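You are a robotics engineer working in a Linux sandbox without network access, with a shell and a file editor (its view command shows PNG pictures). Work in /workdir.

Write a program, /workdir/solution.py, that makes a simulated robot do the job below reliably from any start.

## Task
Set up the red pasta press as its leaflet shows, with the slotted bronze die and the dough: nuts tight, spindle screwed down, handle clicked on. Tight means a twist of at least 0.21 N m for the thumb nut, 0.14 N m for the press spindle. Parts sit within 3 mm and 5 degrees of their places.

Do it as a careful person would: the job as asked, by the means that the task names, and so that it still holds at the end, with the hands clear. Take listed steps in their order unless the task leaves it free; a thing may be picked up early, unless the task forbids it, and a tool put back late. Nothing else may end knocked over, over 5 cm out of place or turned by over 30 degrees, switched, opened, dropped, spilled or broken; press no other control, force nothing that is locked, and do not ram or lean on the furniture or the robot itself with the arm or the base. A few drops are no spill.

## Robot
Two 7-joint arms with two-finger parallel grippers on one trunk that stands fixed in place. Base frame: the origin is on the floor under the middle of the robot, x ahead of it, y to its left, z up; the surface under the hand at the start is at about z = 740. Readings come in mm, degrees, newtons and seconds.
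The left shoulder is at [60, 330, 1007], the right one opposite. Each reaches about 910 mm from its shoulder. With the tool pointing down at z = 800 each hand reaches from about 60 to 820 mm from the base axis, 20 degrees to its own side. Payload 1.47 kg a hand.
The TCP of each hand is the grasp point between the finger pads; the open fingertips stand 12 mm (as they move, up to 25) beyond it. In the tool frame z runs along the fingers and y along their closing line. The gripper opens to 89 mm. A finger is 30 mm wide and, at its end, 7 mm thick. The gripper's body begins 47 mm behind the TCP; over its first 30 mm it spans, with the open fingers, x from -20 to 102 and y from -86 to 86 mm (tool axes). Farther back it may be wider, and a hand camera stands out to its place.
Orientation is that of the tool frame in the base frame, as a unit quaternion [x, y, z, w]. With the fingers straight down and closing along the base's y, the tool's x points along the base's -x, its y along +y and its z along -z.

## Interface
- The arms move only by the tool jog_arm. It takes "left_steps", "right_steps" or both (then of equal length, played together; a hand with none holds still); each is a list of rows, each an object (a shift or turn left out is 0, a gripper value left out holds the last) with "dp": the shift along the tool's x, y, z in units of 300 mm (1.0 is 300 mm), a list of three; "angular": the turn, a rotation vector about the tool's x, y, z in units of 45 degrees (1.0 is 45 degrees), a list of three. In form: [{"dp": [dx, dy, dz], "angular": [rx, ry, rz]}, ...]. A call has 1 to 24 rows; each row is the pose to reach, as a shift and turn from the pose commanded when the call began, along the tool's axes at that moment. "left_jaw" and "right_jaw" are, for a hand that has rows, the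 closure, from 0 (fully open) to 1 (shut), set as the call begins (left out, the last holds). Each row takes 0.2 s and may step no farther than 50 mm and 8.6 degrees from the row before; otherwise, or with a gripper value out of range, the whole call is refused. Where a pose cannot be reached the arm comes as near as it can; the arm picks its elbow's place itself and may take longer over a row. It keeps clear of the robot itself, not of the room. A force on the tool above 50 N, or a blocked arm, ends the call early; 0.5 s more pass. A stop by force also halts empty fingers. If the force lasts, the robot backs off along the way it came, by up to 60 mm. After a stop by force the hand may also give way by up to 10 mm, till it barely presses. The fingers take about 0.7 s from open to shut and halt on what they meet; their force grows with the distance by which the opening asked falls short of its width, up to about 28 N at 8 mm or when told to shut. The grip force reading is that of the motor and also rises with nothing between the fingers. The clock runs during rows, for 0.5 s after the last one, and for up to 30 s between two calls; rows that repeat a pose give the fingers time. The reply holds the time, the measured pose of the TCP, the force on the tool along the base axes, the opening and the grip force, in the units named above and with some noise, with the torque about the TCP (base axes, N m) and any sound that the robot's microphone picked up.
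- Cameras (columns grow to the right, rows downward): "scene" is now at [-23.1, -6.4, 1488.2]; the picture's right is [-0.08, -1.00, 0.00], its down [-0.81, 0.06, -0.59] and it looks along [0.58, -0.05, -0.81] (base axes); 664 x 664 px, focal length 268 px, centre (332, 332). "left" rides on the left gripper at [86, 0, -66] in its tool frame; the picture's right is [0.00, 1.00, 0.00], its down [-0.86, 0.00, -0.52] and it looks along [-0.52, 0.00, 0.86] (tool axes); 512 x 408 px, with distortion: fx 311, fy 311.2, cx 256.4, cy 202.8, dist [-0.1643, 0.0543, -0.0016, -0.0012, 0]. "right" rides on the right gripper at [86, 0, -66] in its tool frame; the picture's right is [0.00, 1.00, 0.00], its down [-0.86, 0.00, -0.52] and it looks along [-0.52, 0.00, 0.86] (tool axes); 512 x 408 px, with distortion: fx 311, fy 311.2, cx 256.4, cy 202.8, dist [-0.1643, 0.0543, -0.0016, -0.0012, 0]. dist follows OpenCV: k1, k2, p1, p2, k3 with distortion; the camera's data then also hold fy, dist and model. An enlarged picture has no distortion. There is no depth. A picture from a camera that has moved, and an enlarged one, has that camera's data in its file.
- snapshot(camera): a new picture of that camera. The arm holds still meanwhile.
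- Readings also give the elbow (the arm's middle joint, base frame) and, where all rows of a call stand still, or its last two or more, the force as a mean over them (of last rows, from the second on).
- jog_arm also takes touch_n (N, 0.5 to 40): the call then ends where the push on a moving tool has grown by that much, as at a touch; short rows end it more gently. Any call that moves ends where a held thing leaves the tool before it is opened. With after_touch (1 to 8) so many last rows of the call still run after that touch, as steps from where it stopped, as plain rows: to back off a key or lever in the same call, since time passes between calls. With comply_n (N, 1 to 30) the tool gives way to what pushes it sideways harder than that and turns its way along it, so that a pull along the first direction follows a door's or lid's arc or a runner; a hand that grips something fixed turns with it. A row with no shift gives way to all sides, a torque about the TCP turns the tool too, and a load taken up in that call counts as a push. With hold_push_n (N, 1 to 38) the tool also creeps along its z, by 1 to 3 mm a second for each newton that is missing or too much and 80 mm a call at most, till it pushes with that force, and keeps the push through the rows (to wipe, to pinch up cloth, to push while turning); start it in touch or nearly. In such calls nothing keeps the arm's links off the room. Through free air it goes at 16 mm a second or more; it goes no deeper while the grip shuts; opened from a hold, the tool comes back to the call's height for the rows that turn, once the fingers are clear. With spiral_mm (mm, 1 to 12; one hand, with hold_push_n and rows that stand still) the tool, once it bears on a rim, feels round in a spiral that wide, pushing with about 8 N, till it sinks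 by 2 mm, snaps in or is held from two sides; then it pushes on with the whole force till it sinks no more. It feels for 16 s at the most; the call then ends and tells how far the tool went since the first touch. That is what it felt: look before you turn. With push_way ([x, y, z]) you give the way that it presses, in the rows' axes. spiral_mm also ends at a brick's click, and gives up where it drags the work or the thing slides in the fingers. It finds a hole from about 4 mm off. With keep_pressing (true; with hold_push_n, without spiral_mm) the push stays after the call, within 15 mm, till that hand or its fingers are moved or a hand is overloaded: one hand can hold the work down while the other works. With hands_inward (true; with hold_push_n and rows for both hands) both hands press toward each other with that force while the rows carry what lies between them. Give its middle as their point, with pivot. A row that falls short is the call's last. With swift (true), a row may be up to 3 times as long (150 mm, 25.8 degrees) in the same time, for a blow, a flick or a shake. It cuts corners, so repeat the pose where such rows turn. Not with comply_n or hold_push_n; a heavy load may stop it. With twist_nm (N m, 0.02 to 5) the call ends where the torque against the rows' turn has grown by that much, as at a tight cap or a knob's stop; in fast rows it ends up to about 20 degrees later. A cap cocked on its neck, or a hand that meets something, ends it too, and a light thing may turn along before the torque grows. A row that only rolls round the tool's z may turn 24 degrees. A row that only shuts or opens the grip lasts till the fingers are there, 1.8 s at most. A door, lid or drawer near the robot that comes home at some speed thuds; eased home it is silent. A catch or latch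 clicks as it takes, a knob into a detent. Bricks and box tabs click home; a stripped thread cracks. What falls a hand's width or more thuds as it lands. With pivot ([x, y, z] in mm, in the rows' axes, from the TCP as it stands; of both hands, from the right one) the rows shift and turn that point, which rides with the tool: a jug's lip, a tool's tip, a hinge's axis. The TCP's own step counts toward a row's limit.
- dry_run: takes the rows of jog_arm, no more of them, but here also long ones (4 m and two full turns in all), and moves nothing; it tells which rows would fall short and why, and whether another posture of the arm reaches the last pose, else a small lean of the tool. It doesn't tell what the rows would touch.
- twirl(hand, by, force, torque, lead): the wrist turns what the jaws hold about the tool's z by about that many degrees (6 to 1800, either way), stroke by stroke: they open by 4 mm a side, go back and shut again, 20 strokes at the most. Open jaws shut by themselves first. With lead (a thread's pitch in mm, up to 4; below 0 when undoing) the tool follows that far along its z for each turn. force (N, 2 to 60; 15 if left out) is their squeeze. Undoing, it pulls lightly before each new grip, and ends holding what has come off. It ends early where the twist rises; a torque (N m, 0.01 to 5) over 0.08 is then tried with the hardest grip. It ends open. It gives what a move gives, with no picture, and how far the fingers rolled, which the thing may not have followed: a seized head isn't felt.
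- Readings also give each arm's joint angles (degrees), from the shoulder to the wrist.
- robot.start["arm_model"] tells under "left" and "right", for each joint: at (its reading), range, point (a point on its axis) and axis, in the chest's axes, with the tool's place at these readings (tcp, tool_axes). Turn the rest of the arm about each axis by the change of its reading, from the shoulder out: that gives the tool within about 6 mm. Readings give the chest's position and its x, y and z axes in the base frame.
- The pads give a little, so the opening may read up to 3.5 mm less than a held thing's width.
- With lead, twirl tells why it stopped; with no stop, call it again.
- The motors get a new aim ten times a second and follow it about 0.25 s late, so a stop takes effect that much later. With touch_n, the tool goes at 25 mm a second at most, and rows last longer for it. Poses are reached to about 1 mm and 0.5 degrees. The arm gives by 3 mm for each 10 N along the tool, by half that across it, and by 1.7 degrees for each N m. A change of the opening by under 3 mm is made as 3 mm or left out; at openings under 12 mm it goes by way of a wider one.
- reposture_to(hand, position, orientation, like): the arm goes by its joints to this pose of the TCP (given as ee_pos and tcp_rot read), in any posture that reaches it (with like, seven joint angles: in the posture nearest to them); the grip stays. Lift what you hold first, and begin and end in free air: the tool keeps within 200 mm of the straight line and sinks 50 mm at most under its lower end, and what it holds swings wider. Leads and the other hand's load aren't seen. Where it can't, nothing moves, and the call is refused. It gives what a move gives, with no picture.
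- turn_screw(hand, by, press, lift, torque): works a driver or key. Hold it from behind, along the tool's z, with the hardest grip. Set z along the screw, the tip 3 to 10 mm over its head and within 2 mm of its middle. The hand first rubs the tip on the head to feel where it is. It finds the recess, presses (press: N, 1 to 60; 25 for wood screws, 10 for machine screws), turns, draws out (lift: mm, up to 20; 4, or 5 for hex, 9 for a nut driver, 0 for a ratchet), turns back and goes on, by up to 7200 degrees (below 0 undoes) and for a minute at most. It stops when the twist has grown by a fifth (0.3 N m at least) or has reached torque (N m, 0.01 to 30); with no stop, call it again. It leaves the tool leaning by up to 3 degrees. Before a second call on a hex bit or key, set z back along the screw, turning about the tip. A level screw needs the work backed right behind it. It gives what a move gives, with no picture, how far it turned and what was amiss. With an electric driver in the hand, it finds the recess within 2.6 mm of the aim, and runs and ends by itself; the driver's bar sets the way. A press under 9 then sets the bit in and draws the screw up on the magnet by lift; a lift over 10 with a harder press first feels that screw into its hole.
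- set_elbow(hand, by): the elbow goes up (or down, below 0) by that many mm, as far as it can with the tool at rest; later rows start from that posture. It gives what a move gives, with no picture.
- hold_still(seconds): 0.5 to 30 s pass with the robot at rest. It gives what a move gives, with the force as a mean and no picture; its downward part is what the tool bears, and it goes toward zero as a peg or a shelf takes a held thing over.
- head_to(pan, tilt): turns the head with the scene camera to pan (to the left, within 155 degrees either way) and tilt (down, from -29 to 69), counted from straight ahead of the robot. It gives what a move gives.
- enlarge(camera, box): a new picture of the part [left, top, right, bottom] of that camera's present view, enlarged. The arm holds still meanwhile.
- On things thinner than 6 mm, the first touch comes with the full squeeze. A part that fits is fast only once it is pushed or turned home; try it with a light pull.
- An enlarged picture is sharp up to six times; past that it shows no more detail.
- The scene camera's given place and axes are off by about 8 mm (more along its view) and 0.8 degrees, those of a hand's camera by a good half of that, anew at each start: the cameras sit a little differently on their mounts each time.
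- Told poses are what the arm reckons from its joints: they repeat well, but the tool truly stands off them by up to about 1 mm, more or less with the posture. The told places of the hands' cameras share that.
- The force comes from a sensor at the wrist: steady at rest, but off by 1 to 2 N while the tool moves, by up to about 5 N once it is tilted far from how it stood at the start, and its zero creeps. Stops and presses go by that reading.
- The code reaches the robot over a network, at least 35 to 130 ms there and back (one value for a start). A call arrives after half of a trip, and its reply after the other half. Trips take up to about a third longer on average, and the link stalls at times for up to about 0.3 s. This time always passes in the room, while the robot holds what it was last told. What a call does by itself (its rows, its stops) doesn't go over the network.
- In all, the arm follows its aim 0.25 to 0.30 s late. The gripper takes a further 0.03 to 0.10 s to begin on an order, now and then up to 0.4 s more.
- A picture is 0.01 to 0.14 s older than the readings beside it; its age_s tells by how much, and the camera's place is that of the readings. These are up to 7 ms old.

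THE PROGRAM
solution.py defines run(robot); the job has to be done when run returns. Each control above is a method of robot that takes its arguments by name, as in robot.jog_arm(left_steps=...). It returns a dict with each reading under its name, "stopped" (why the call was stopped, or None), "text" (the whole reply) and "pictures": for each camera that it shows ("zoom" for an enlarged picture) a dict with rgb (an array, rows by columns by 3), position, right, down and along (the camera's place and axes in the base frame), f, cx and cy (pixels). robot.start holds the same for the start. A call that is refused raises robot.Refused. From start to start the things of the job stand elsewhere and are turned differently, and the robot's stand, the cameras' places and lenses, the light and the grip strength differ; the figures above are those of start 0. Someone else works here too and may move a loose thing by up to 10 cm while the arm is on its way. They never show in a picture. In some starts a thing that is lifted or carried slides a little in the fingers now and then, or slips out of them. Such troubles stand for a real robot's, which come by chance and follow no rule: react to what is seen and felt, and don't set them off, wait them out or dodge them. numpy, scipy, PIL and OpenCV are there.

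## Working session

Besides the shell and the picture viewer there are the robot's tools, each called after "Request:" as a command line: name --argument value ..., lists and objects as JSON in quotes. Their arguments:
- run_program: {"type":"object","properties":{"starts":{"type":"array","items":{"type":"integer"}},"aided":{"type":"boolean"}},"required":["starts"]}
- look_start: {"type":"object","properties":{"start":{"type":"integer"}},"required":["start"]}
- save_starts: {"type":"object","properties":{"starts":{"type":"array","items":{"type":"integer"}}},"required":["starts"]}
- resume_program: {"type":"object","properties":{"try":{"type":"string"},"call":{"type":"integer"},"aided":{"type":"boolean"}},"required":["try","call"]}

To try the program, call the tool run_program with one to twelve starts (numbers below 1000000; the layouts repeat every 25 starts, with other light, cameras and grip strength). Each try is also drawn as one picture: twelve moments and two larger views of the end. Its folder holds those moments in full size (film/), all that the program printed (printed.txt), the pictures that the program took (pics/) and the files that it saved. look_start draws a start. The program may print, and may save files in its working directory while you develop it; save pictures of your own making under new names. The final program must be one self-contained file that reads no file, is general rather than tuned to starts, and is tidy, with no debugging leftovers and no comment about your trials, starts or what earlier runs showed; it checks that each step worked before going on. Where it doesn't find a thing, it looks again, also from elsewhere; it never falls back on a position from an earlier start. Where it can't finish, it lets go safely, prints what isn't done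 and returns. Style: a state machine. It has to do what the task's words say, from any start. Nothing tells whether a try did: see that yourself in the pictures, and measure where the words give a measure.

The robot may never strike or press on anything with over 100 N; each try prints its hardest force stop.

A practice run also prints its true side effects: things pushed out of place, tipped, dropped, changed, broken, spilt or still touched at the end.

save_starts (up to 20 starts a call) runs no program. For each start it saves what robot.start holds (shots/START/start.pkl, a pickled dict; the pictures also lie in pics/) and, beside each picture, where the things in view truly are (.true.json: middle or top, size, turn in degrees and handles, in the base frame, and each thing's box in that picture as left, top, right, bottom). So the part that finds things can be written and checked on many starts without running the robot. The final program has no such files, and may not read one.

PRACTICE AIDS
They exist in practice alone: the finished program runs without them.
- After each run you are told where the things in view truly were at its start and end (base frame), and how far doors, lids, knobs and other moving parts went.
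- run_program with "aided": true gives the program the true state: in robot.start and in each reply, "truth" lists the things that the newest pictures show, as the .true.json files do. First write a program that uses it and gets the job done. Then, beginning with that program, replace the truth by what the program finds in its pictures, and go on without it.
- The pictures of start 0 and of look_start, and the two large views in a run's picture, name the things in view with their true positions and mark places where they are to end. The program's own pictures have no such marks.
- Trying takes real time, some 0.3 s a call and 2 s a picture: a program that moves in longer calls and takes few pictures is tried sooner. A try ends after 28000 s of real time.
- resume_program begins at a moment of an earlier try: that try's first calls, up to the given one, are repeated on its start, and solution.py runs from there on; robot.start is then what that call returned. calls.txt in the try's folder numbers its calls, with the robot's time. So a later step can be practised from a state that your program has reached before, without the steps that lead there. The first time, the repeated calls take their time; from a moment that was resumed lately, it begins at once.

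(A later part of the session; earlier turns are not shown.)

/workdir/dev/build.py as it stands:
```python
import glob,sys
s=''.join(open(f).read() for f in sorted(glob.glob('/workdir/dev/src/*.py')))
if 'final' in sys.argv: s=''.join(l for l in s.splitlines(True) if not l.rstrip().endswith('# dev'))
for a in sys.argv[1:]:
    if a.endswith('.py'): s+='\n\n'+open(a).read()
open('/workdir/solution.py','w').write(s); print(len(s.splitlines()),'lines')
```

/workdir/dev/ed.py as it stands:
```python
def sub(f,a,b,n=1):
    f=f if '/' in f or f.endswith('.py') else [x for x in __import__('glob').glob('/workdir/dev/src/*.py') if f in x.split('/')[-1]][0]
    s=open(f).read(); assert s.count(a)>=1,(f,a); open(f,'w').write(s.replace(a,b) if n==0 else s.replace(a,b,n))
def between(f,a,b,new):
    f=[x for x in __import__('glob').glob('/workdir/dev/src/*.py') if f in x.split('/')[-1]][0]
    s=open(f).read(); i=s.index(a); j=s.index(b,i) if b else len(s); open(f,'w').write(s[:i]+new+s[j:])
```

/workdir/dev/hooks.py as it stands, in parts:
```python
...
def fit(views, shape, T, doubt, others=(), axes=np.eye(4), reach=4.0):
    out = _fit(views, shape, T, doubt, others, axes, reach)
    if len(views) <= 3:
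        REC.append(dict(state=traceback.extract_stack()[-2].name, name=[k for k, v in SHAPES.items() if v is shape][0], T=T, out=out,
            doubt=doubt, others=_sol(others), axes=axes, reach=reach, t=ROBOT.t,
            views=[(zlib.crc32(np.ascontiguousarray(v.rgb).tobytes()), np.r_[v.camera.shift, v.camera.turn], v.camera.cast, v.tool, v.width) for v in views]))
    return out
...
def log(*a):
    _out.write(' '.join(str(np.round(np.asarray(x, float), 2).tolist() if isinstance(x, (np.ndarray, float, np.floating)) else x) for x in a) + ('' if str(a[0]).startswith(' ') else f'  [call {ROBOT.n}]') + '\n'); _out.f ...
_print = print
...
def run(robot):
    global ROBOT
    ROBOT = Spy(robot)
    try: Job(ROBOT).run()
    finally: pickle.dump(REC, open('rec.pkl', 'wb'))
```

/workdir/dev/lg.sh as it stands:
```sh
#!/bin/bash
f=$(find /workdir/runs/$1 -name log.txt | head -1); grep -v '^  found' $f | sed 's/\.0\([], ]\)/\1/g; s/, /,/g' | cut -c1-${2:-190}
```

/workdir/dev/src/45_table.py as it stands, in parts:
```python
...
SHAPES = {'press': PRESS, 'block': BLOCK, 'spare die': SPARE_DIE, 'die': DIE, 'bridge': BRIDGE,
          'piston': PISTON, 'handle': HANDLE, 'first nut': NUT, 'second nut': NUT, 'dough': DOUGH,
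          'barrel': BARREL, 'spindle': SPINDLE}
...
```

Request:
run_program --starts '[0,1,2,3,4,5,7,8]'

```text
start 0: the program crashed; ended at 62 s after 32 calls; force stops 0; side effects: none; picture: runs/023_start0/film.png
truly, at the start (base frame, mm): slotted bronze die middle [590.0, 172.0, 749.0], turned 7.0 degrees; press barrel middle [673.0, 192.0, 777.0], turned -169.0 degrees; pasta dough middle [717.0, 64.0, 765.0], turned -72.0 degrees; press piston middle [477.0, 146.0, 754.0], turned 152.0 degrees; press bridge middle [377.0, -6.0, 747.0], turned 24.0 degrees; thumb nut middle [566.0, -137.0, 773.0], turned 100.0 degrees; thumb nut middle [577.0, -196.0, 773.0], turned 100.0 degrees; press spindle middle [476.0, -170.0, 752.0], turned -179.0 degrees; press handle middle [709.0, -141.0, 781.0], turned -80.0 degrees; four-hole die middle [495.0, 230.0, 749.0], turned -90.0 degrees; smoked duck chunk middle [499.0, 324.0, 762.0], turned 87.0 degrees; smoked duck chunk middle [573.0, 324.0, 762.0], turned 77.0 degrees; press parts block middle [640.0, -154.0, 758.0], turned -80.0 degrees
truly, at the end (base frame, mm): slotted bronze die middle [590.0, 172.0, 749.0], turned 7.0 degrees; press barrel middle [673.0, 192.0, 777.0], turned -169.0 degrees; pasta dough middle [717.0, 64.0, 765.0], turned -72.0 degrees; press piston middle [477.0, 146.0, 754.0], turned 152.0 degrees; press bridge middle [377.0, -6.0, 747.0], turned 24.0 degrees; thumb nut middle [566.0, -137.0, 773.0], turned 100.0 degrees; thumb nut middle [577.0, -196.0, 773.0], turned 100.0 degrees; press spindle middle [476.0, -170.0, 752.0], turned -179.0 degrees; press handle middle [709.0, -141.0, 781.0], turned -80.0 degrees; press parts block middle [640.0, -154.0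, 758.0], turned -80.0 degrees; napkin middle [682.0, -353.0, 757.0], its own corners [[725.0, -327.0, 741.0], [776.0, -390.0, 741.0], [659.0, -418.0, 741.0], [615.0, -265.0, 741.0]], 27% lying open; smoked duck chunk middle [499.0, 324.0, 762.0], turned 87.0 degrees; smoked duck chunk middle [536.0, 376.0, 762.0], turned -103.0 degrees; smoked duck chunk middle [573.0, 324.0, 762.0], turned 77.0 degrees; four-hole die middle [495.0, 230.0, 749.0], turned -90.0 degrees; smoked duck chunk middle [610.0, 376.0, 762.0], turned 104.0 degrees
Traceback (most recent call last):
  File "solution.py", line 1717, in run
    try: Job(ROBOT).run()
         ~~~~~~~~~~~~~~^^
  File "solution.py", line 1246, in run
    state = state()
  File "solution.py", line 1435, in survey
    table.learn(cameras, views)
    ~~~~~~~~~~~^^^^^^^^^^^^^^^^
  File "solution.py", line 935, in learn
    calibrate_by_fingers(camera, [view for view in views if view.camera is camera])
    ~~~~~~~~~~~~~~~~~~~~^^^^^^^^^^^^^^^^^^^^^^^^^^^^^^^^^^^^^^^^^^^^^^^^^^^^^^^^^^^
  File "solution.py", line 592, in calibrate_by_fingers
    fits = [fit([view], outline, view.tool @ pose(start), doubt, axes=view.tool, reach=6.0)
            ~~~^^^^^^^^^^^^^^^^^^^^^^^^^^^^^^^^^^^^^^^^^^^^^^^^^^^^^^^^^^^^^^^^^^^^^^^^^^^^
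  File "solution.py", line 1699, in fit
    REC.append(dict(state=traceback.extract_stack()[-2].name, name=[k for k, v in SHAPES.items() if v is shape][0], T=T, out=out,
                                                                   ~~~~~~~~~~~~~~~~~~~~~~~~~~~~~~~~~~~~~~~~~~~~^^^
IndexError: list index out of range

start 1: the program crashed; ended at 63 s after 32 calls; force stops 0; side effects: none; picture: runs/023_start1/film.png
truly, at the start (base frame, mm): slotted bronze die middle [620.0, 190.0, 749.0], turned -179.0 degrees; press barrel middle [421.0, 50.0, 777.0], turned -94.0 degrees; pasta dough middle [719.0, 142.0, 765.0], turned 8.0 degrees; press piston middle [407.0, -58.0, 754.0], turned 47.0 degrees; press bridge middle [517.0, 80.0, 747.0], turned 112.0 degrees; thumb nut middle [584.0, -82.0, 773.0], turned 79.0 degrees; thumb nut middle [573.0, -141.0, 773.0], turned 79.0 degrees; press handle middle [716.0, -139.0, 781.0], turned -101.0 degrees; four-hole die middle [495.0, 230.0, 749.0], turned -90.0 degrees
truly, at the end (base frame, mm): slotted bronze die middle [620.0, 190.0, 749.0], turned -179.0 degrees; press barrel middle [421.0, 50.0, 777.0], turned -94.0 degrees; pasta dough middle [719.0, 142.0, 765.0], turned 8.0 degrees; press piston middle [407.0, -58.0, 754.0], turned 47.0 degrees; press bridge middle [517.0, 80.0, 747.0], turned 112.0 degrees; thumb nut middle [584.0, -82.0, 773.0], turned 79.0 degrees; thumb nut middle [573.0, -141.0, 773.0], turned 79.0 degrees; press spindle middle [702.0, 72.0, 756.0], turned 9.0 degrees; press handle middle [716.0, -139.0, 781.0], turned -101.0 degrees; press parts block middle [647.0, -125.0, 758.0], turned -101.0 degrees; napkin middle [681.0, -353.0, 757.0], its own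 corners [[725.0, -328.0, 741.0], [775.0, -390.0, 741.0], [659.0, -418.0, 741.0], [615.0, -265.0, 741.0]], 27% lying open; smoked duck chunk middle [499.0, 324.0, 762.0], turned 87.0 degrees; smoked duck chunk middle [536.0, 376.0, 762.0], turned -103.0 degrees; smoked duck chunk middle [573.0, 324.0, 762.0], turned 77.0 degrees; four-hole die middle [495.0, 230.0, 749.0], turned -90.0 degrees; smoked duck chunk middle [610.0, 376.0, 762.0], turned 104.0 degrees
Traceback (most recent call last):
  File "solution.py", line 1717, in run
    try: Job(ROBOT).run()
         ~~~~~~~~~~~~~~^^
  File "solution.py", line 1246, in run
    state = state()
  File "solution.py", line 1435, in survey
    table.learn(cameras, views)
    ~~~~~~~~~~~^^^^^^^^^^^^^^^^
  File "solution.py", line 935, in learn
    calibrate_by_fingers(camera, [view for view in views if view.camera is camera])
    ~~~~~~~~~~~~~~~~~~~~^^^^^^^^^^^^^^^^^^^^^^^^^^^^^^^^^^^^^^^^^^^^^^^^^^^^^^^^^^^
  File "solution.py", line 592, in calibrate_by_fingers
    fits = [fit([view], outline, view.tool @ pose(start), doubt, axes=view.tool, reach=6.0)
            ~~~^^^^^^^^^^^^^^^^^^^^^^^^^^^^^^^^^^^^^^^^^^^^^^^^^^^^^^^^^^^^^^^^^^^^^^^^^^^^
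  File "solution.py", line 1699, in fit
    REC.append(dict(state=traceback.extract_stack()[-2].name, name=[k for k, v in SHAPES.items() if v is shape][0], T=T, out=out,
                                                                   ~~~~~~~~~~~~~~~~~~~~~~~~~~~~~~~~~~~~~~~~~~~~^^^
IndexError: list index out of range

start 2: the program crashed; ended at 64 s after 32 calls; force stops 0; side effects: none; picture: runs/023_start2/film.png
truly, at the start (base frame, mm): slotted bronze die middle [590.0, 261.0, 749.0], turned 119.0 degrees; press barrel middle [710.0, 255.0, 777.0], turned -84.0 degrees; pasta dough middle [458.0, -141.0, 765.0], turned 155.0 degrees; press piston middle [558.0, 67.0, 754.0], turned 86.0 degrees; press bridge middle [432.0, 214.0, 747.0], turned -89.0 degrees; thumb nut middle [551.0, -56.0, 773.0], turned 89.0 degrees; thumb nut middle [549.0, -116.0, 773.0], turned 89.0 degrees; press spindle middle [484.0, 54.0, 752.0], turned 88.0 degrees; press handle middle [690.0, -89.0, 781.0], turned -91.0 degrees; four-hole die middle [495.0, 280.0, 749.0], turned -90.0 degrees
truly, at the end (base frame, mm): slotted bronze die middle [590.0, 261.0, 749.0], turned 119.0 degrees; press barrel middle [710.0, 255.0, 777.0], turned -84.0 degrees; pasta dough middle [458.0, -141.0, 765.0], turned 155.0 degrees; press piston middle [558.0, 67.0, 754.0], turned 86.0 degrees; press bridge middle [432.0, 214.0, 747.0], turned -89.0 degrees; thumb nut middle [551.0, -56.0, 773.0], turned 89.0 degrees; thumb nut middle [549.0, -116.0, 773.0], turned 89.0 degrees; press spindle middle [484.0, 54.0, 752.0], turned 88.0 degrees; press handle middle [690.0, -89.0, 781.0], turned -91.0 degrees; napkin middle [682.0, -303.0, 757.0], its own corners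 [[725.0, -277.0, 741.0], [776.0, -340.0, 741.0], [659.0, -368.0, 741.0], [615.0, -215.0, 741.0]], 27% lying open; press parts block middle [620.0, -87.0, 758.0], turned -91.0 degrees; smoked duck chunk middle [499.0, 374.0, 762.0], turned 87.0 degrees; smoked duck chunk middle [536.0, 426.0, 762.0], turned -103.0 degrees; four-hole die middle [495.0, 280.0, 749.0], turned -90.0 degrees; smoked duck chunk middle [573.0, 374.0, 762.0], turned 77.0 degrees; smoked duck chunk middle [610.0, 426.0, 762.0], turned 104.0 degrees
Traceback (most recent call last):
  File "solution.py", line 1717, in run
    try: Job(ROBOT).run()
         ~~~~~~~~~~~~~~^^
  File "solution.py", line 1246, in run
    state = state()
  File "solution.py", line 1435, in survey
    table.learn(cameras, views)
    ~~~~~~~~~~~^^^^^^^^^^^^^^^^
  File "solution.py", line 935, in learn
    calibrate_by_fingers(camera, [view for view in views if view.camera is camera])
    ~~~~~~~~~~~~~~~~~~~~^^^^^^^^^^^^^^^^^^^^^^^^^^^^^^^^^^^^^^^^^^^^^^^^^^^^^^^^^^^
  File "solution.py", line 592, in calibrate_by_fingers
    fits = [fit([view], outline, view.tool @ pose(start), doubt, axes=view.tool, reach=6.0)
            ~~~^^^^^^^^^^^^^^^^^^^^^^^^^^^^^^^^^^^^^^^^^^^^^^^^^^^^^^^^^^^^^^^^^^^^^^^^^^^^
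  File "solution.py", line 1699, in fit
    REC.append(dict(state=traceback.extract_stack()[-2].name, name=[k for k, v in SHAPES.items() if v is shape][0], T=T, out=out,
                                                                   ~~~~~~~~~~~~~~~~~~~~~~~~~~~~~~~~~~~~~~~~~~~~^^^
IndexError: list index out of range

start 3: the program crashed; ended at 62 s after 32 calls; force stops 0; side effects: none; picture: runs/023_start3/film.png
truly, at the start (base frame, mm): slotted bronze die middle [550.0, 180.0, 749.0], turned -171.0 degrees; press barrel middle [608.0, 279.0, 777.0], turned 163.0 degrees; pasta dough middle [440.0, 63.0, 765.0], turned 92.0 degrees; press piston middle [539.0, 58.0, 754.0], turned -32.0 degrees; press bridge middle [722.0, 113.0, 747.0], turned 77.0 degrees; thumb nut middle [585.0, -40.0, 773.0], turned 90.0 degrees; thumb nut middle [585.0, -100.0, 773.0], turned 90.0 degrees; press spindle middle [550.0, -158.0, 752.0], turned -5.0 degrees; press handle middle [725.0, -70.0, 781.0], turned -90.0 degrees; four-hole die middle [495.0, 280.0, 749.0], turned -90.0 degrees
truly, at the end (base frame, mm): slotted bronze die middle [550.0, 180.0, 749.0], turned -171.0 degrees; press barrel middle [608.0, 279.0, 777.0], turned 163.0 degrees; pasta dough middle [440.0, 63.0, 765.0], turned 92.0 degrees; press piston middle [539.0, 58.0, 754.0], turned -32.0 degrees; press bridge middle [722.0, 113.0, 747.0], turned 77.0 degrees; thumb nut middle [585.0, -40.0, 773.0], turned 90.0 degrees; thumb nut middle [585.0, -100.0, 773.0], turned 90.0 degrees; press spindle middle [550.0, -158.0, 752.0], turned -5.0 degrees; press handle middle [725.0, -70.0, 781.0], turned -90.0 degrees; napkin middle [682.0, -303.0, 757.0], its own corners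 [[725.0, -277.0, 741.0], [776.0, -340.0, 741.0], [659.0, -368.0, 741.0], [615.0, -215.0, 741.0]], 27% lying open; press parts block middle [655.0, -70.0, 758.0], turned -90.0 degrees; smoked duck chunk middle [499.0, 374.0, 762.0], turned 87.0 degrees; smoked duck chunk middle [536.0, 426.0, 762.0], turned -103.0 degrees; four-hole die middle [495.0, 280.0, 749.0], turned -90.0 degrees; smoked duck chunk middle [573.0, 374.0, 762.0], turned 77.0 degrees; smoked duck chunk middle [610.0, 426.0, 762.0], turned 104.0 degrees
Traceback (most recent call last):
  File "solution.py", line 1717, in run
    try: Job(ROBOT).run()
         ~~~~~~~~~~~~~~^^
  File "solution.py", line 1246, in run
    state = state()
  File "solution.py", line 1435, in survey
    table.learn(cameras, views)
    ~~~~~~~~~~~^^^^^^^^^^^^^^^^
  File "solution.py", line 935, in learn
    calibrate_by_fingers(camera, [view for view in views if view.camera is camera])
    ~~~~~~~~~~~~~~~~~~~~^^^^^^^^^^^^^^^^^^^^^^^^^^^^^^^^^^^^^^^^^^^^^^^^^^^^^^^^^^^
  File "solution.py", line 592, in calibrate_by_fingers
    fits = [fit([view], outline, view.tool @ pose(start), doubt, axes=view.tool, reach=6.0)
            ~~~^^^^^^^^^^^^^^^^^^^^^^^^^^^^^^^^^^^^^^^^^^^^^^^^^^^^^^^^^^^^^^^^^^^^^^^^^^^^
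  File "solution.py", line 1699, in fit
    REC.append(dict(state=traceback.extract_stack()[-2].name, name=[k for k, v in SHAPES.items() if v is shape][0], T=T, out=out,
                                                                   ~~~~~~~~~~~~~~~~~~~~~~~~~~~~~~~~~~~~~~~~~~~~^^^
IndexError: list index out of range

start 4: the program crashed; ended at 61 s after 32 calls; force stops 0; side effects: none; picture: runs/023_start4/film.png
truly, at the start (base frame, mm): slotted bronze die middle [678.0, 184.0, 749.0], turned -78.0 degrees; press barrel middle [754.0, 184.0, 777.0], turned -94.0 degrees; pasta dough middle [571.0, 113.0, 765.0], turned -114.0 degrees; press piston middle [563.0, 18.0, 754.0], turned 116.0 degrees; press bridge middle [500.0, -66.0, 747.0], turned -176.0 degrees; thumb nut middle [604.0, -140.0, 773.0], turned 78.0 degrees; thumb nut middle [591.0, -198.0, 773.0], turned 78.0 degrees; press spindle middle [509.0, -152.0, 752.0], turned 136.0 degrees; press handle middle [734.0, -199.0, 781.0], turned -102.0 degrees; four-hole die middle [545.0, 180.0, 749.0], turned -90.0 degrees; smoked duck chunk middle [549.0, 274.0, 762.0], turned 87.0 degrees
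truly, at the end (base frame, mm): slotted bronze die middle [678.0, 184.0, 749.0], turned -78.0 degrees; press barrel middle [754.0, 184.0, 777.0], turned -94.0 degrees; pasta dough middle [571.0, 113.0, 765.0], turned -114.0 degrees; press piston middle [563.0, 18.0, 754.0], turned 116.0 degrees; press bridge middle [500.0, -66.0, 747.0], turned -176.0 degrees; thumb nut middle [604.0, -140.0, 773.0], turned 78.0 degrees; thumb nut middle [591.0, -198.0, 773.0], turned 78.0 degrees; press spindle middle [509.0, -152.0, 752.0], turned 136.0 degrees; press handle middle [734.0, -199.0, 781.0], turned -102.0 degrees; press parts block middle [666.0, -184.0, 758.0], turned -102.0 degrees; napkin middle [732.0, -403.0, 757.0], its own corners [[775.0, -377.0, 741.0], [826.0, -440.0, 741.0], [709.0, -468.0, 741.0], [666.0, -315.0, 741.0]], 27% lying open; smoked duck chunk middle [549.0, 274.0, 762.0], turned 87.0 degrees; smoked duck chunk middle [586.0, 326.0, 762.0], turned -103.0 degrees; pasta press leaflet middle [908.0, 9.0, 873.0], turned -93.0 degrees
Traceback (most recent call last):
  File "solution.py", line 1717, in run
    try: Job(ROBOT).run()
         ~~~~~~~~~~~~~~^^
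  File "solution.py", line 1246, in run
    state = state()
  File "solution.py", line 1435, in survey
    table.learn(cameras, views)
    ~~~~~~~~~~~^^^^^^^^^^^^^^^^
  File "solution.py", line 935, in learn
    calibrate_by_fingers(camera, [view for view in views if view.camera is camera])
    ~~~~~~~~~~~~~~~~~~~~^^^^^^^^^^^^^^^^^^^^^^^^^^^^^^^^^^^^^^^^^^^^^^^^^^^^^^^^^^^
  File "solution.py", line 592, in calibrate_by_fingers
    fits = [fit([view], outline, view.tool @ pose(start), doubt, axes=view.tool, reach=6.0)
            ~~~^^^^^^^^^^^^^^^^^^^^^^^^^^^^^^^^^^^^^^^^^^^^^^^^^^^^^^^^^^^^^^^^^^^^^^^^^^^^
  File "solution.py", line 1699, in fit
    REC.append(dict(state=traceback.extract_stack()[-2].name, name=[k for k, v in SHAPES.items() if v is shape][0], T=T, out=out,
                                                                   ~~~~~~~~~~~~~~~~~~~~~~~~~~~~~~~~~~~~~~~~~~~~^^^
IndexError: list index out of range

start 5: the program crashed; ended at 62 s after 32 calls; force stops 0; side effects: none; picture: runs/023_start5/film.png
truly, at the start (base frame, mm): slotted bronze die middle [387.0, -38.0, 749.0], turned -27.0 degrees; press barrel middle [709.0, 76.0, 777.0], turned -27.0 degrees; pasta dough middle [573.0, 97.0, 765.0], turned 24.0 degrees; press piston middle [493.0, -299.0, 754.0], turned -5.0 degrees; press bridge middle [512.0, -63.0, 747.0], turned -66.0 degrees; thumb nut middle [581.0, -214.0, 773.0], turned 78.0 degrees; thumb nut middle [568.0, -272.0, 773.0], turned 78.0 degrees; press spindle middle [734.0, -15.0, 752.0], turned -14.0 degrees; press handle middle [712.0, -273.0, 781.0], turned -102.0 degrees; four-hole die middle [495.0, 130.0, 749.0], turned -90.0 degrees; smoked duck chunk middle [499.0, 224.0, 762.0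], turned 87.0 degrees; smoked duck chunk middle [573.0, 224.0, 762.0], turned 77.0 degrees; smoked duck chunk middle [536.0, 276.0, 762.0], turned -103.0 degrees
truly, at the end (base frame, mm): slotted bronze die middle [387.0, -38.0, 749.0], turned -27.0 degrees; press barrel middle [709.0, 76.0, 777.0], turned -27.0 degrees; pasta dough middle [573.0, 97.0, 765.0], turned 24.0 degrees; press piston middle [493.0, -299.0, 754.0], turned -5.0 degrees; press bridge middle [512.0, -63.0, 747.0], turned -66.0 degrees; thumb nut middle [581.0, -214.0, 773.0], turned 78.0 degrees; thumb nut middle [568.0, -272.0, 773.0], turned 78.0 degrees; press spindle middle [734.0, -15.0, 752.0], turned -14.0 degrees; press handle middle [712.0, -273.0, 781.0], turned -102.0 degrees; press parts block middle [643.0, -258.0, 758.0], turned -102.0 degrees; napkin middle [682.0, -453.0, 757.0], its own corners [[725.0, -427.0, 741.0], [776.0, -490.0, 741.0], [660.0, -518.0, 741.0], [616.0, -365.0, 741.0]], 27% lying open; pasta press leaflet middle [871.0, -35.0, 873.0], turned -90.0 degrees; smoked duck chunk middle [536.0, 276.0, 762.0], turned -103.0 degrees; smoked duck chunk middle [499.0, 224.0, 762.0], turned 87.0 degrees; smoked duck chunk middle [573.0, 224.0, 762.0], turned 77.0 degrees; smoked duck chunk middle [610.0, 276.0, 762.0], turned 104.0 degrees
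Traceback (most recent call last):
  File "solution.py", line 1717, in run
    try: Job(ROBOT).run()
         ~~~~~~~~~~~~~~^^
  File "solution.py", line 1246, in run
    state = state()
  File "solution.py", line 1435, in survey
    table.learn(cameras, views)
    ~~~~~~~~~~~^^^^^^^^^^^^^^^^
  File "solution.py", line 935, in learn
    calibrate_by_fingers(camera, [view for view in views if view.camera is camera])
    ~~~~~~~~~~~~~~~~~~~~^^^^^^^^^^^^^^^^^^^^^^^^^^^^^^^^^^^^^^^^^^^^^^^^^^^^^^^^^^^
  File "solution.py", line 592, in calibrate_by_fingers
    fits = [fit([view], outline, view.tool @ pose(start), doubt, axes=view.tool, reach=6.0)
            ~~~^^^^^^^^^^^^^^^^^^^^^^^^^^^^^^^^^^^^^^^^^^^^^^^^^^^^^^^^^^^^^^^^^^^^^^^^^^^^
  File "solution.py", line 1699, in fit
    REC.append(dict(state=traceback.extract_stack()[-2].name, name=[k for k, v in SHAPES.items() if v is shape][0], T=T, out=out,
                                                                   ~~~~~~~~~~~~~~~~~~~~~~~~~~~~~~~~~~~~~~~~~~~~^^^
IndexError: list index out of range

start 7: the program crashed; ended at 63 s after 32 calls; force stops 0; side effects: none; picture: runs/023_start7/film.png
truly, at the start (base frame, mm): slotted bronze die middle [577.0, 155.0, 749.0], turned -86.0 degrees; press barrel middle [626.0, 54.0, 777.0], turned 144.0 degrees; pasta dough middle [708.0, 109.0, 765.0], turned 153.0 degrees; press piston middle [499.0, -168.0, 754.0], turned 110.0 degrees; press bridge middle [435.0, -61.0, 747.0], turned 20.0 degrees; thumb nut middle [585.0, -190.0, 773.0], turned 90.0 degrees; thumb nut middle [585.0, -250.0, 773.0], turned 90.0 degrees; press spindle middle [429.0, -233.0, 752.0], turned -170.0 degrees; press handle middle [725.0, -220.0, 781.0], turned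 -90.0 degrees; smoked duck chunk middle [499.0, 224.0, 762.0], turned 87.0 degrees; four-hole die middle [495.0, 130.0, 749.0], turned -90.0 degrees; smoked duck chunk middle [536.0, 276.0, 762.0], turned -103.0 degrees; smoked duck chunk middle [573.0, 224.0, 762.0], turned 77.0 degrees
truly, at the end (base frame, mm): slotted bronze die middle [577.0, 155.0, 749.0], turned -86.0 degrees; press barrel middle [626.0, 54.0, 777.0], turned 144.0 degrees; pasta dough middle [708.0, 109.0, 765.0], turned 153.0 degrees; press piston middle [499.0, -168.0, 754.0], turned 110.0 degrees; press bridge middle [435.0, -61.0, 747.0], turned 20.0 degrees; thumb nut middle [585.0, -190.0, 773.0], turned 90.0 degrees; thumb nut middle [585.0, -250.0, 773.0], turned 90.0 degrees; press spindle middle [429.0, -233.0, 752.0], turned -170.0 degrees; press handle middle [725.0, -220.0, 781.0], turned -90.0 degrees; press parts block middle [655.0, -220.0, 758.0], turned -90.0 degrees; napkin middle [682.0, -453.0, 757.0], its own corners [[725.0, -427.0, 741.0], [776.0, -490.0, 741.0], [660.0, -518.0, 741.0], [616.0, -365.0, 741.0]], 27% lying open; pasta press leaflet middle [868.0, -35.0, 873.0], turned -89.0 degrees; smoked duck chunk middle [536.0, 276.0, 762.0], turned -103.0 degrees; smoked duck chunk middle [499.0, 224.0, 762.0], turned 87.0 degrees; smoked duck chunk middle [573.0, 224.0, 762.0], turned 77.0 degrees; smoked duck chunk middle [610.0, 276.0, 762.0], turned 104.0 degrees
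Traceback (most recent call last):
  File "solution.py", line 1717, in run
    try: Job(ROBOT).run()
         ~~~~~~~~~~~~~~^^
  File "solution.py", line 1246, in run
    state = state()
  File "solution.py", line 1435, in survey
    table.learn(cameras, views)
    ~~~~~~~~~~~^^^^^^^^^^^^^^^^
  File "solution.py", line 935, in learn
    calibrate_by_fingers(camera, [view for view in views if view.camera is camera])
    ~~~~~~~~~~~~~~~~~~~~^^^^^^^^^^^^^^^^^^^^^^^^^^^^^^^^^^^^^^^^^^^^^^^^^^^^^^^^^^^
  File "solution.py", line 592, in calibrate_by_fingers
    fits = [fit([view], outline, view.tool @ pose(start), doubt, axes=view.tool, reach=6.0)
            ~~~^^^^^^^^^^^^^^^^^^^^^^^^^^^^^^^^^^^^^^^^^^^^^^^^^^^^^^^^^^^^^^^^^^^^^^^^^^^^
  File "solution.py", line 1699, in fit
    REC.append(dict(state=traceback.extract_stack()[-2].name, name=[k for k, v in SHAPES.items() if v is shape][0], T=T, out=out,
                                                                   ~~~~~~~~~~~~~~~~~~~~~~~~~~~~~~~~~~~~~~~~~~~~^^^
IndexError: list index out of range

start 8: the program crashed; ended at 63 s after 32 calls; force stops 0; side effects: none; picture: runs/023_start8/film.png
truly, at the start (base frame, mm): slotted bronze die middle [572.0, 220.0, 749.0], turned -114.0 degrees; press barrel middle [667.0, 203.0, 777.0], turned 82.0 degrees; pasta dough middle [535.0, 105.0, 765.0], turned -170.0 degrees; press piston middle [524.0, -21.0, 754.0], turned 24.0 degrees; press bridge middle [439.0, 97.0, 747.0], turned 125.0 degrees; thumb nut middle [484.0, -140.0, 773.0], turned 103.0 degrees; thumb nut middle [497.0, -199.0, 773.0], turned 103.0 degrees; press spindle middle [721.0, 85.0, 752.0], turned 57.0 degrees; press handle middle [627.0, -138.0, 781.0], turned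 -77.0 degrees; press parts block middle [559.0, -154.0, 758.0], turned -77.0 degrees; four-hole die middle [495.0, 230.0, 749.0], turned -90.0 degrees
truly, at the end (base frame, mm): slotted bronze die middle [572.0, 220.0, 749.0], turned -114.0 degrees; press barrel middle [667.0, 203.0, 777.0], turned 82.0 degrees; pasta dough middle [535.0, 105.0, 765.0], turned -170.0 degrees; press piston middle [524.0, -21.0, 754.0], turned 24.0 degrees; press bridge middle [439.0, 97.0, 747.0], turned 125.0 degrees; thumb nut middle [484.0, -140.0, 773.0], turned 103.0 degrees; thumb nut middle [497.0, -199.0, 773.0], turned 103.0 degrees; press spindle middle [721.0, 85.0, 752.0], turned 57.0 degrees; press handle middle [627.0, -138.0, 781.0], turned -77.0 degrees; press parts block middle [559.0, -154.0, 758.0], turned -77.0 degrees; napkin middle [682.0, -353.0, 757.0], its own corners [[725.0, -327.0, 741.0], [776.0, -390.0, 741.0], [659.0, -418.0, 741.0], [615.0, -265.0, 741.0]], 27% lying open; smoked duck chunk middle [499.0, 324.0, 762.0], turned 87.0 degrees; smoked duck chunk middle [536.0, 376.0, 762.0], turned -103.0 degrees; smoked duck chunk middle [573.0, 324.0, 762.0], turned 77.0 degrees; four-hole die middle [495.0, 230.0, 749.0], turned -90.0 degrees; pasta press leaflet middle [871.0, 19.0, 873.0], turned -90.0 degrees
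Traceback (most recent call last):
  File "solution.py", line 1717, in run
    try: Job(ROBOT).run()
         ~~~~~~~~~~~~~~^^
  File "solution.py", line 1246, in run
    state = state()
  File "solution.py", line 1435, in survey
    table.learn(cameras, views)
    ~~~~~~~~~~~^^^^^^^^^^^^^^^^
  File "solution.py", line 935, in learn
    calibrate_by_fingers(camera, [view for view in views if view.camera is camera])
    ~~~~~~~~~~~~~~~~~~~~^^^^^^^^^^^^^^^^^^^^^^^^^^^^^^^^^^^^^^^^^^^^^^^^^^^^^^^^^^^
  File "solution.py", line 592, in calibrate_by_fingers
    fits = [fit([view], outline, view.tool @ pose(start), doubt, axes=view.tool, reach=6.0)
            ~~~^^^^^^^^^^^^^^^^^^^^^^^^^^^^^^^^^^^^^^^^^^^^^^^^^^^^^^^^^^^^^^^^^^^^^^^^^^^^
  File "solution.py", line 1699, in fit
    REC.append(dict(state=traceback.extract_stack()[-2].name, name=[k for k, v in SHAPES.items() if v is shape][0], T=T, out=out,
                                                                   ~~~~~~~~~~~~~~~~~~~~~~~~~~~~~~~~~~~~~~~~~~~~^^^
IndexError: list index out of range
```

```bash
cd /workdir/dev; python3 - <<'E'
from ed import *
sub('hooks.py','if len(views) <= 3:','if len(views) <= 3 and shape in SHAPES.values():')
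sub('hooks.py',"    finally: pickle","    except Exception: log('  !! CRASH', traceback.format_exc()); _print('CRASH (see log.txt)')\n    finally: pickle")
sub('hooks.py',"state=traceback.extract_stack()[-2].name,","state=traceback.extract_stack()[-2].name.replace('tried', 'measure_grip'),")
E
python3 build.py hooks.py; rm -rf ../runs/023_*
```

```text
1719 lines
```

Request:
run_program --starts '[2,3]'

```text
start 2: the program ran to its end; ended at 1591 s after 831 calls; force stops 0; side effects: none; picture: runs/024_start2/film.png
truly, at the start (base frame, mm): slotted bronze die middle [590.0, 261.0, 749.0], turned 119.0 degrees; press barrel middle [710.0, 255.0, 777.0], turned -84.0 degrees; pasta dough middle [458.0, -141.0, 765.0], turned 155.0 degrees; press piston middle [558.0, 67.0, 754.0], turned 86.0 degrees; press bridge middle [432.0, 214.0, 747.0], turned -89.0 degrees; thumb nut middle [551.0, -56.0, 773.0], turned 89.0 degrees; thumb nut middle [549.0, -116.0, 773.0], turned 89.0 degrees; press spindle middle [484.0, 54.0, 752.0], turned 88.0 degrees; press handle middle [690.0, -89.0, 781.0], turned -91.0 degrees; four-hole die middle [495.0, 280.0, 749.0], turned -90.0 degrees
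truly, at the end (base frame, mm): press barrel middle [642.0, 90.0, 859.0], turned -125.0 degrees; press piston middle [642.0, 90.0, 896.0], turned 75.0 degrees; press bridge middle [640.0, 89.0, 922.0], turned -90.0 degrees; thumb nut middle [639.0, 35.0, 936.0], turned -123.0 degrees; thumb nut middle [640.0, 145.0, 936.0], turned 118.0 degrees; press spindle middle [484.0, 54.0, 752.0], turned 87.0 degrees; press handle middle [690.0, -89.0, 781.0], turned -91.0 degrees; smoked duck chunk middle [499.0, 374.0, 762.0], turned 87.0 degrees; smoked duck chunk middle [536.0, 426.0, 762.0], turned -103.0 degrees; four-hole die middle [495.0, 280.0, 749.0], turned -90.0 degrees; smoked duck chunk middle [573.0, 374.0, 762.0], turned 77.0 degrees; smoked duck chunk middle [610.0, 426.0, 762.0], turned 104.0 degrees; narrow walnut board middle [610.0, 400.0, 745.0], turned -90.0 degrees
412 first nut: stopped in row 3 (left hand): the held thing left the tool; the commanded pose is now the measured one
891 second nut: it does not go in
1121 second nut: it does not go in
1248 second nut: the fingers did not shut on it
1425 second nut: the fingers did not shut on it
1583 second nut: the fingers did not shut on it
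1591 Not done: second nut, spindle, handle

start 3: the program ran to its end; ended at 1240 s after 661 calls; force stops 0; side effects: none; picture: runs/024_start3/film.png
truly, at the start (base frame, mm): slotted bronze die middle [550.0, 180.0, 749.0], turned -171.0 degrees; press barrel middle [608.0, 279.0, 777.0], turned 163.0 degrees; pasta dough middle [440.0, 63.0, 765.0], turned 92.0 degrees; press piston middle [539.0, 58.0, 754.0], turned -32.0 degrees; press bridge middle [722.0, 113.0, 747.0], turned 77.0 degrees; thumb nut middle [585.0, -40.0, 773.0], turned 90.0 degrees; thumb nut middle [585.0, -100.0, 773.0], turned 90.0 degrees; press spindle middle [550.0, -158.0, 752.0], turned -5.0 degrees; press handle middle [725.0, -70.0, 781.0], turned -90.0 degrees; four-hole die middle [495.0, 280.0, 749.0], turned -90.0 degrees
truly, at the end (base frame, mm): press barrel middle [641.0, 89.0, 860.0], turned 113.0 degrees; press piston middle [642.0, 89.0, 896.0], turned -12.0 degrees; press bridge middle [640.0, 90.0, 922.0], turned 90.0 degrees; thumb nut middle [640.0, 145.0, 936.0], turned 114.0 degrees; thumb nut middle [770.0, -35.0, 753.0], turned -172.0 degrees; press spindle middle [550.0, -158.0, 752.0], turned -4.0 degrees; press handle middle [725.0, -70.0, 781.0], turned -90.0 degrees; smoked duck chunk middle [499.0, 374.0, 762.0], turned 87.0 degrees; smoked duck chunk middle [536.0, 426.0, 762.0], turned -103.0 degrees; four-hole die middle [495.0, 280.0, 749.0], turned -90.0 degrees; smoked duck chunk middle [573.0, 374.0, 762.0], turned 77.0 degrees; smoked duck chunk middle [610.0, 426.0, 762.0], turned 104.0 degrees; narrow walnut board middle [610.0, 400.0, 745.0], turned -90.0 degrees
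684 second nut: it does not go in
949 second nut: it does not go in
1013 second nut: it is not to be seen
1109 second nut: it is not to be seen
1205 second nut: it is not to be seen
1240 Not done: second nut, spindle, handle
```

```bash
cd /workdir/dev; ./lg.sh 024_start3 125 | grep -v -E "^[0-9.]+ (choose|fasten|check|make_room|fetch) " | awk '/stroke/{if(k++%4)next} {print}' | head -85
```

```text
0 survey die  [call 0]
  fingers 0.34
  fingers 0.38
  cameras [-4.54,1.94,-3.25,0.28,0.38,-0.25] [2.7,-8.75,-5.65,0.05,0.23,0.11] [640.37,90.37,740] 90.09
   plan die left seat cost 0 0.06 1.71 w 50 66 66 [550,180,770,0,-0,181] [640,90,844,0,0,120]
   look 0.38 [-0.93,0.04,0] [0,0,-0]
   grasp 0.23 w 48.3 28 [0.4,0.2,-0.2]
109.8 seat die  [call 41]
   in hand 0.29 0.29 [-0.34,-0.29,-0] [0.2,0.1,0] w 48.3 [0.1,0.2,-2.7]
   seat (0,0) [-0.51,0.62]
   touch 0.5 [-0.2,0.1,0.1]
   check 0.39 [-0.51,-0.22,0] -0.0
   plan barrel left seat cost 0 0.02 0.09 w 49 65 65 [608,279,799,0,-0,181] [640,90,881,0,0,130]
   look 0.3 [-0.62,0.02,0] [-0,-0,-0]
   grasp 0.5 w 48.8 28.4 [-0.6,0.2,0.5]
142.9 seat barrel  [call 61]
   in hand 0.24 0.27 [0.78,0.3,-1.02] [0.01,0.29,-0] w 48.8 [0,0.2,-2.9]
   seat (0,0) [0.23,0.21]
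   touch 1.22 [-0.1,0.1,0.6]
   press 1.12 [-0.6,0.5,4.4]
   press 1.12 [-1.2,0.9,6.4]
   press 1.02 [-1.9,1.5,9]
   press 0.82 [-1.9,1.5,10.1]
   press 0.72 [-0.7,0.5,10.9]
   check 0.29 [0.82,0.33,0] -0.0
   plan dough left seat cost 0 0.01 0.03 w 39 55 55 [440,63,796,0,0,140] [641,90,924,0,0,150]
   look 0.4 [-0.78,0.95,0] [0,-0,-0]
   grasp 0.76 w 34.4 2.2 [0.2,-0.1,0]
182.3 seat dough  [call 86]
   seat (0,0) [-0.12,-0.07]
   touch -0.2 [-0.2,-0.2,0.3]
   check 0.12 [1.06,-2.06,0] -0.0
   plan piston left seat cost 0 0.03 0.01 w 20 36 36 [539,59,783,0,-0,141] [641,90,925,0,0,160]
   look 0.4 [-0.89,0.64,0] [-0,-0,-0]
   grasp 0.73 w 19.5 28.4 [-0.2,0.1,0.2]
214.4 seat piston  [call 106]
   in hand 0.28 0.28 [0.12,0.08,-0] [-0.05,0.59,0] w 19.5 [0.2,0.3,-0.9]
   seat (0,0) [0.02,-0.3]
   touch 9.61 [0.7,0.1,1.3]
   press 9.4 [-0.4,0.5,3.6]
   press 8.6 [-1.1,0.7,5.4]
   press 7.3 [-2.1,0.8,7.2]
   press 4.81 [-2.3,1.2,7.4]
   press 2.51 [-2.6,1.3,7.6]
   press 0.4 [-1.3,1,7.2]
   check 0.29 [0.09,-0.79,0] -0.0
   plan bridge left seat cost 4.31 3.85 1.27 w 28 44 44 [732,158,770,-15,3,77] [640,137,945,-15,-0,90]
   look 0.36 [-0.21,0.73,0] [-0,0,-0.07]
   grasp 0.25 w 28 28.1 [-0.3,0.1,-0.3]
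258.3 seat bridge  [call 133]
   in hand 0.3 0.3 [0.16,-0.22,-0] [0.07,-0.22,-0.27] w 28 [0.1,0.6,-1.8]
   seat (0,0) [-0.85,0.06]
   touch 0.42 [0,0,1.9]
   check 0.36 [-0.14,-0.42,0] 0.27
   plan first nut left seat cost 0 0.01 0.01 w 28 44 44 [585,-40,793,0,0,141] [640,145,963,0,0,160]
   look 0.44 [-0.52,0.4,0] [0,0,-0]
   grasp 0.38 w 27.5 27.9 [0.1,0.5,0]
294.5 seat first nut  [call 154]
   in hand 0.34 0.34 [-0.79,-0.14,-0] [0.01,-0.79,0] w 27.5 [0.1,0,-0.8]
   seat (0,0) [-0.51,0.02]
   touch 3.2 [-0.3,0.3,0.4]
   press 3.4 [-1.2,0.4,3.5]
   press 0.1 [-0.7,0.6,3.3]
   guided 2.55 0.38
   in hand 0.35 0.35 [-1.23,-0.04,-0] [0.02,-0.87,0] w 27.2 [0.1,0.2,-0.9]
   seat (1.2,0) [-0.5,0]
   touch -0.03 [0.4,0.3,0.9]
   guided 1.79 -1.86
325.3 screw first nut  [call 177]
   screw left 0.06 0 300 [639,146,956,-0,-0,320]
   grasp 0.76 w 28 27.8 [2,1.7,0.1]
   stroke 294.58 False 196 [2,1.7,0.1] [0,-0.03,0.01] -> [4.4,-1.3,-0.1] [-0.02,0,0.01] 
   stroke 294 False 191.92 [1.3,1.1,0.2] [-0.02,0.01,-0.02] -> [3.7,0.9,0] [-0.02,0.04,0.02] 
   check 0.39 [-0.71,-0.24,0] 0.0
   plan second nut left seat cost 0 0 0.01 w 28 44 44 [585,-100,793,0,0,141] [640,35,963,0,0,150]
   look 0.42 [-0.53,0.56,0] [0,0,-0]
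   grasp 0.67 w 27.5 28.1 [0.1,0.1,-0.1]
560.9 seat second nut  [call 273]
   in hand 0.34 0.34 [-0.11,-0.06,-0] [0,-0.54,-0] w 27.5 [0.3,-0.2,-0.9]
   seat (0,0) [-0.3,0.16]
   touch 0.61 [-0.6,0.5,0.4]
   guided 3.04 1.11
   in hand 0.35 0.35 [0.01,0.09,-0] [-0.02,-0.39,-0] w 27.5 [0.2,-0.1,-1]
   seat (1.2,0) [-0.28,-0.07]
   touch 0.91 [0.4,-0.1,0.8]
```

```bash
cd /workdir/dev; for s in 3 2; do ./lg.sh 024_start$s 125 | awk '/plan first nut/{on=1} on&&/touch/{t=$2;p=""} on&&/press /{p=$2} on&&/guided/{printf "%s/%s:%.1f ",t,p,$2-$3} on&&/!!|screw |check |found|in press|look/{print "\n"$0}' | grep -v '^$'| cut -c1-330; done; grep "found second\|found first" ../runs/024_start3/log.txt | cut -c1-120
```

```text
   look 0.44 [-0.52,0.4,0] [0,0,-0]
3.2/0.1:2.2 -0.03/:3.7 
325.3 screw first nut  [call 177]
   screw left 0.06 0 300 [639,146,956,-0,-0,320]
545 check first nut  [call 262]
   check 0.39 [-0.71,-0.24,0] 0.0
   look 0.42 [-0.53,0.56,0] [0,0,-0]
0.61/:1.9 0.91/0.82:1.5 3.62/-0.08:2.0 0.11/:1.1 1.16/0.17:1.3 2.27/-0.03:2.0 
  !! second nut: it does not go in
  in press 0 [-2.23,-3.8,17.22] [-0.05,0.04,1]
   look 0.42 [-0.77,0.44,0] [0,0,-0]
3.69/-1.22:1.4 1.77/0.96:2.0 1.35/0.75:1.3 0.82/0.71:0.6 0.82/0.81:1.4 0.83/0.82:1.5 
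  !! second nut: it does not go in
  in press 0 [0.43,-3.63,13.43] [0.05,-0.02,1]
  !! second nut: it is not to be seen
  in press 0 [-1.26,1.21,12.16] [0.01,0.01,1]
  !! second nut: it is not to be seen
  in press 0 [2.69,-2.01,8.72] [0.07,-0.06,1]
  !! second nut: it is not to be seen
  !! Not done: second nut,spindle,handle
   look 0.42 [0.5,0.21,0] [0,0,0]
0.89/0.79:1.1 0.79/:2.3 0.9/0.8:2.3 1.11/1.01:1.9 
  !! first nut: stopped in row 3 (left hand): the held thing left the tool; the commanded pose is now the measured one
  in press 0.3 [-0.24,-0.09,7.72] [0.02,-0.01,1]
477.1 screw first nut  [call 258]
   screw left 0 0 300 [639,146,956,-0,-0,310]
735.1 check first nut  [call 344]
   check 0.42 [-0.08,-0.5,0] -0.0
   look 0.41 [0.35,0.58,0] [0,0,-0]
2.78/0.69:0.6 0.77/:1.7 1.96/0.66:2.0 2.83/0.74:2.4 0.72/:1.2 3.75/0.65:2.9 1.7/1:1.8 
  !! second nut: it does not go in
   look 0.42 [0.77,-0.25,0] [0,0,-0]
0.67/:2.1 3.77/-0.63:1.7 2.56/1.35:2.3 1.82/1.71:1.6 1.83/1.73:1.9 1.82/1.71:2.5 2.14/1.94:2.2 
  !! second nut: it does not go in
  in press 0 [1.81,-1.24,6.32] [0.05,0,1]
   look 0.27 [2.96,-0.48,-0] [-0,-0,-0]
  !! second nut: the fingers did not shut on it
  in press 0 [0.12,-2.69,-5.26] [-0.04,0.02,1]
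   look 0.26 [3.36,0.88,-0] [-0,-0,-0]
-3.47/:2.8 -2.53/:3.9 
1410 screw second nut  [call 756]
   screw left 0.26 2.15 300 [639,34,956,-0,-0,300]
  !! second nut: the fingers did not shut on it
  in press 0.19 [-0.06,0.69,-3.8] [0.01,-0.03,1]
   look 0.21 [0.4,-0.76,0] [-0,0,0.34]
-2.3/:5.9 
1561.2 screw second nut  [call 819]
   screw left 0.83 1.07 270 [640,33,960,8,-0,270]
  !! second nut: the fingers did not shut on it
  !! Not done: second nut,spindle,handle
  found first nut 0.29 [585.25, -39.58, 773.5] [0.0, -0.0, 1.0] 0.29
  found second nut 0.29 [585.22, -99.62, 773.5] [0.0, -0.0, 1.0] 0.29
  found second nut 0.23 [448.88, 9.38, 747.5] [0.0, 0.0, 1.0] 0.23
  found second nut 0.03 [704.8, -41.08, 779.4] [-0.05, 1.0, -0.0] 0.03
  found second nut 0.03 [705.16, -40.39, 779.4] [-0.03, 1.0, -0.0] 0.03
  found second nut 0.02 [704.71, -39.88, 779.4] [-0.07, 1.0, -0.0] 0.02
```

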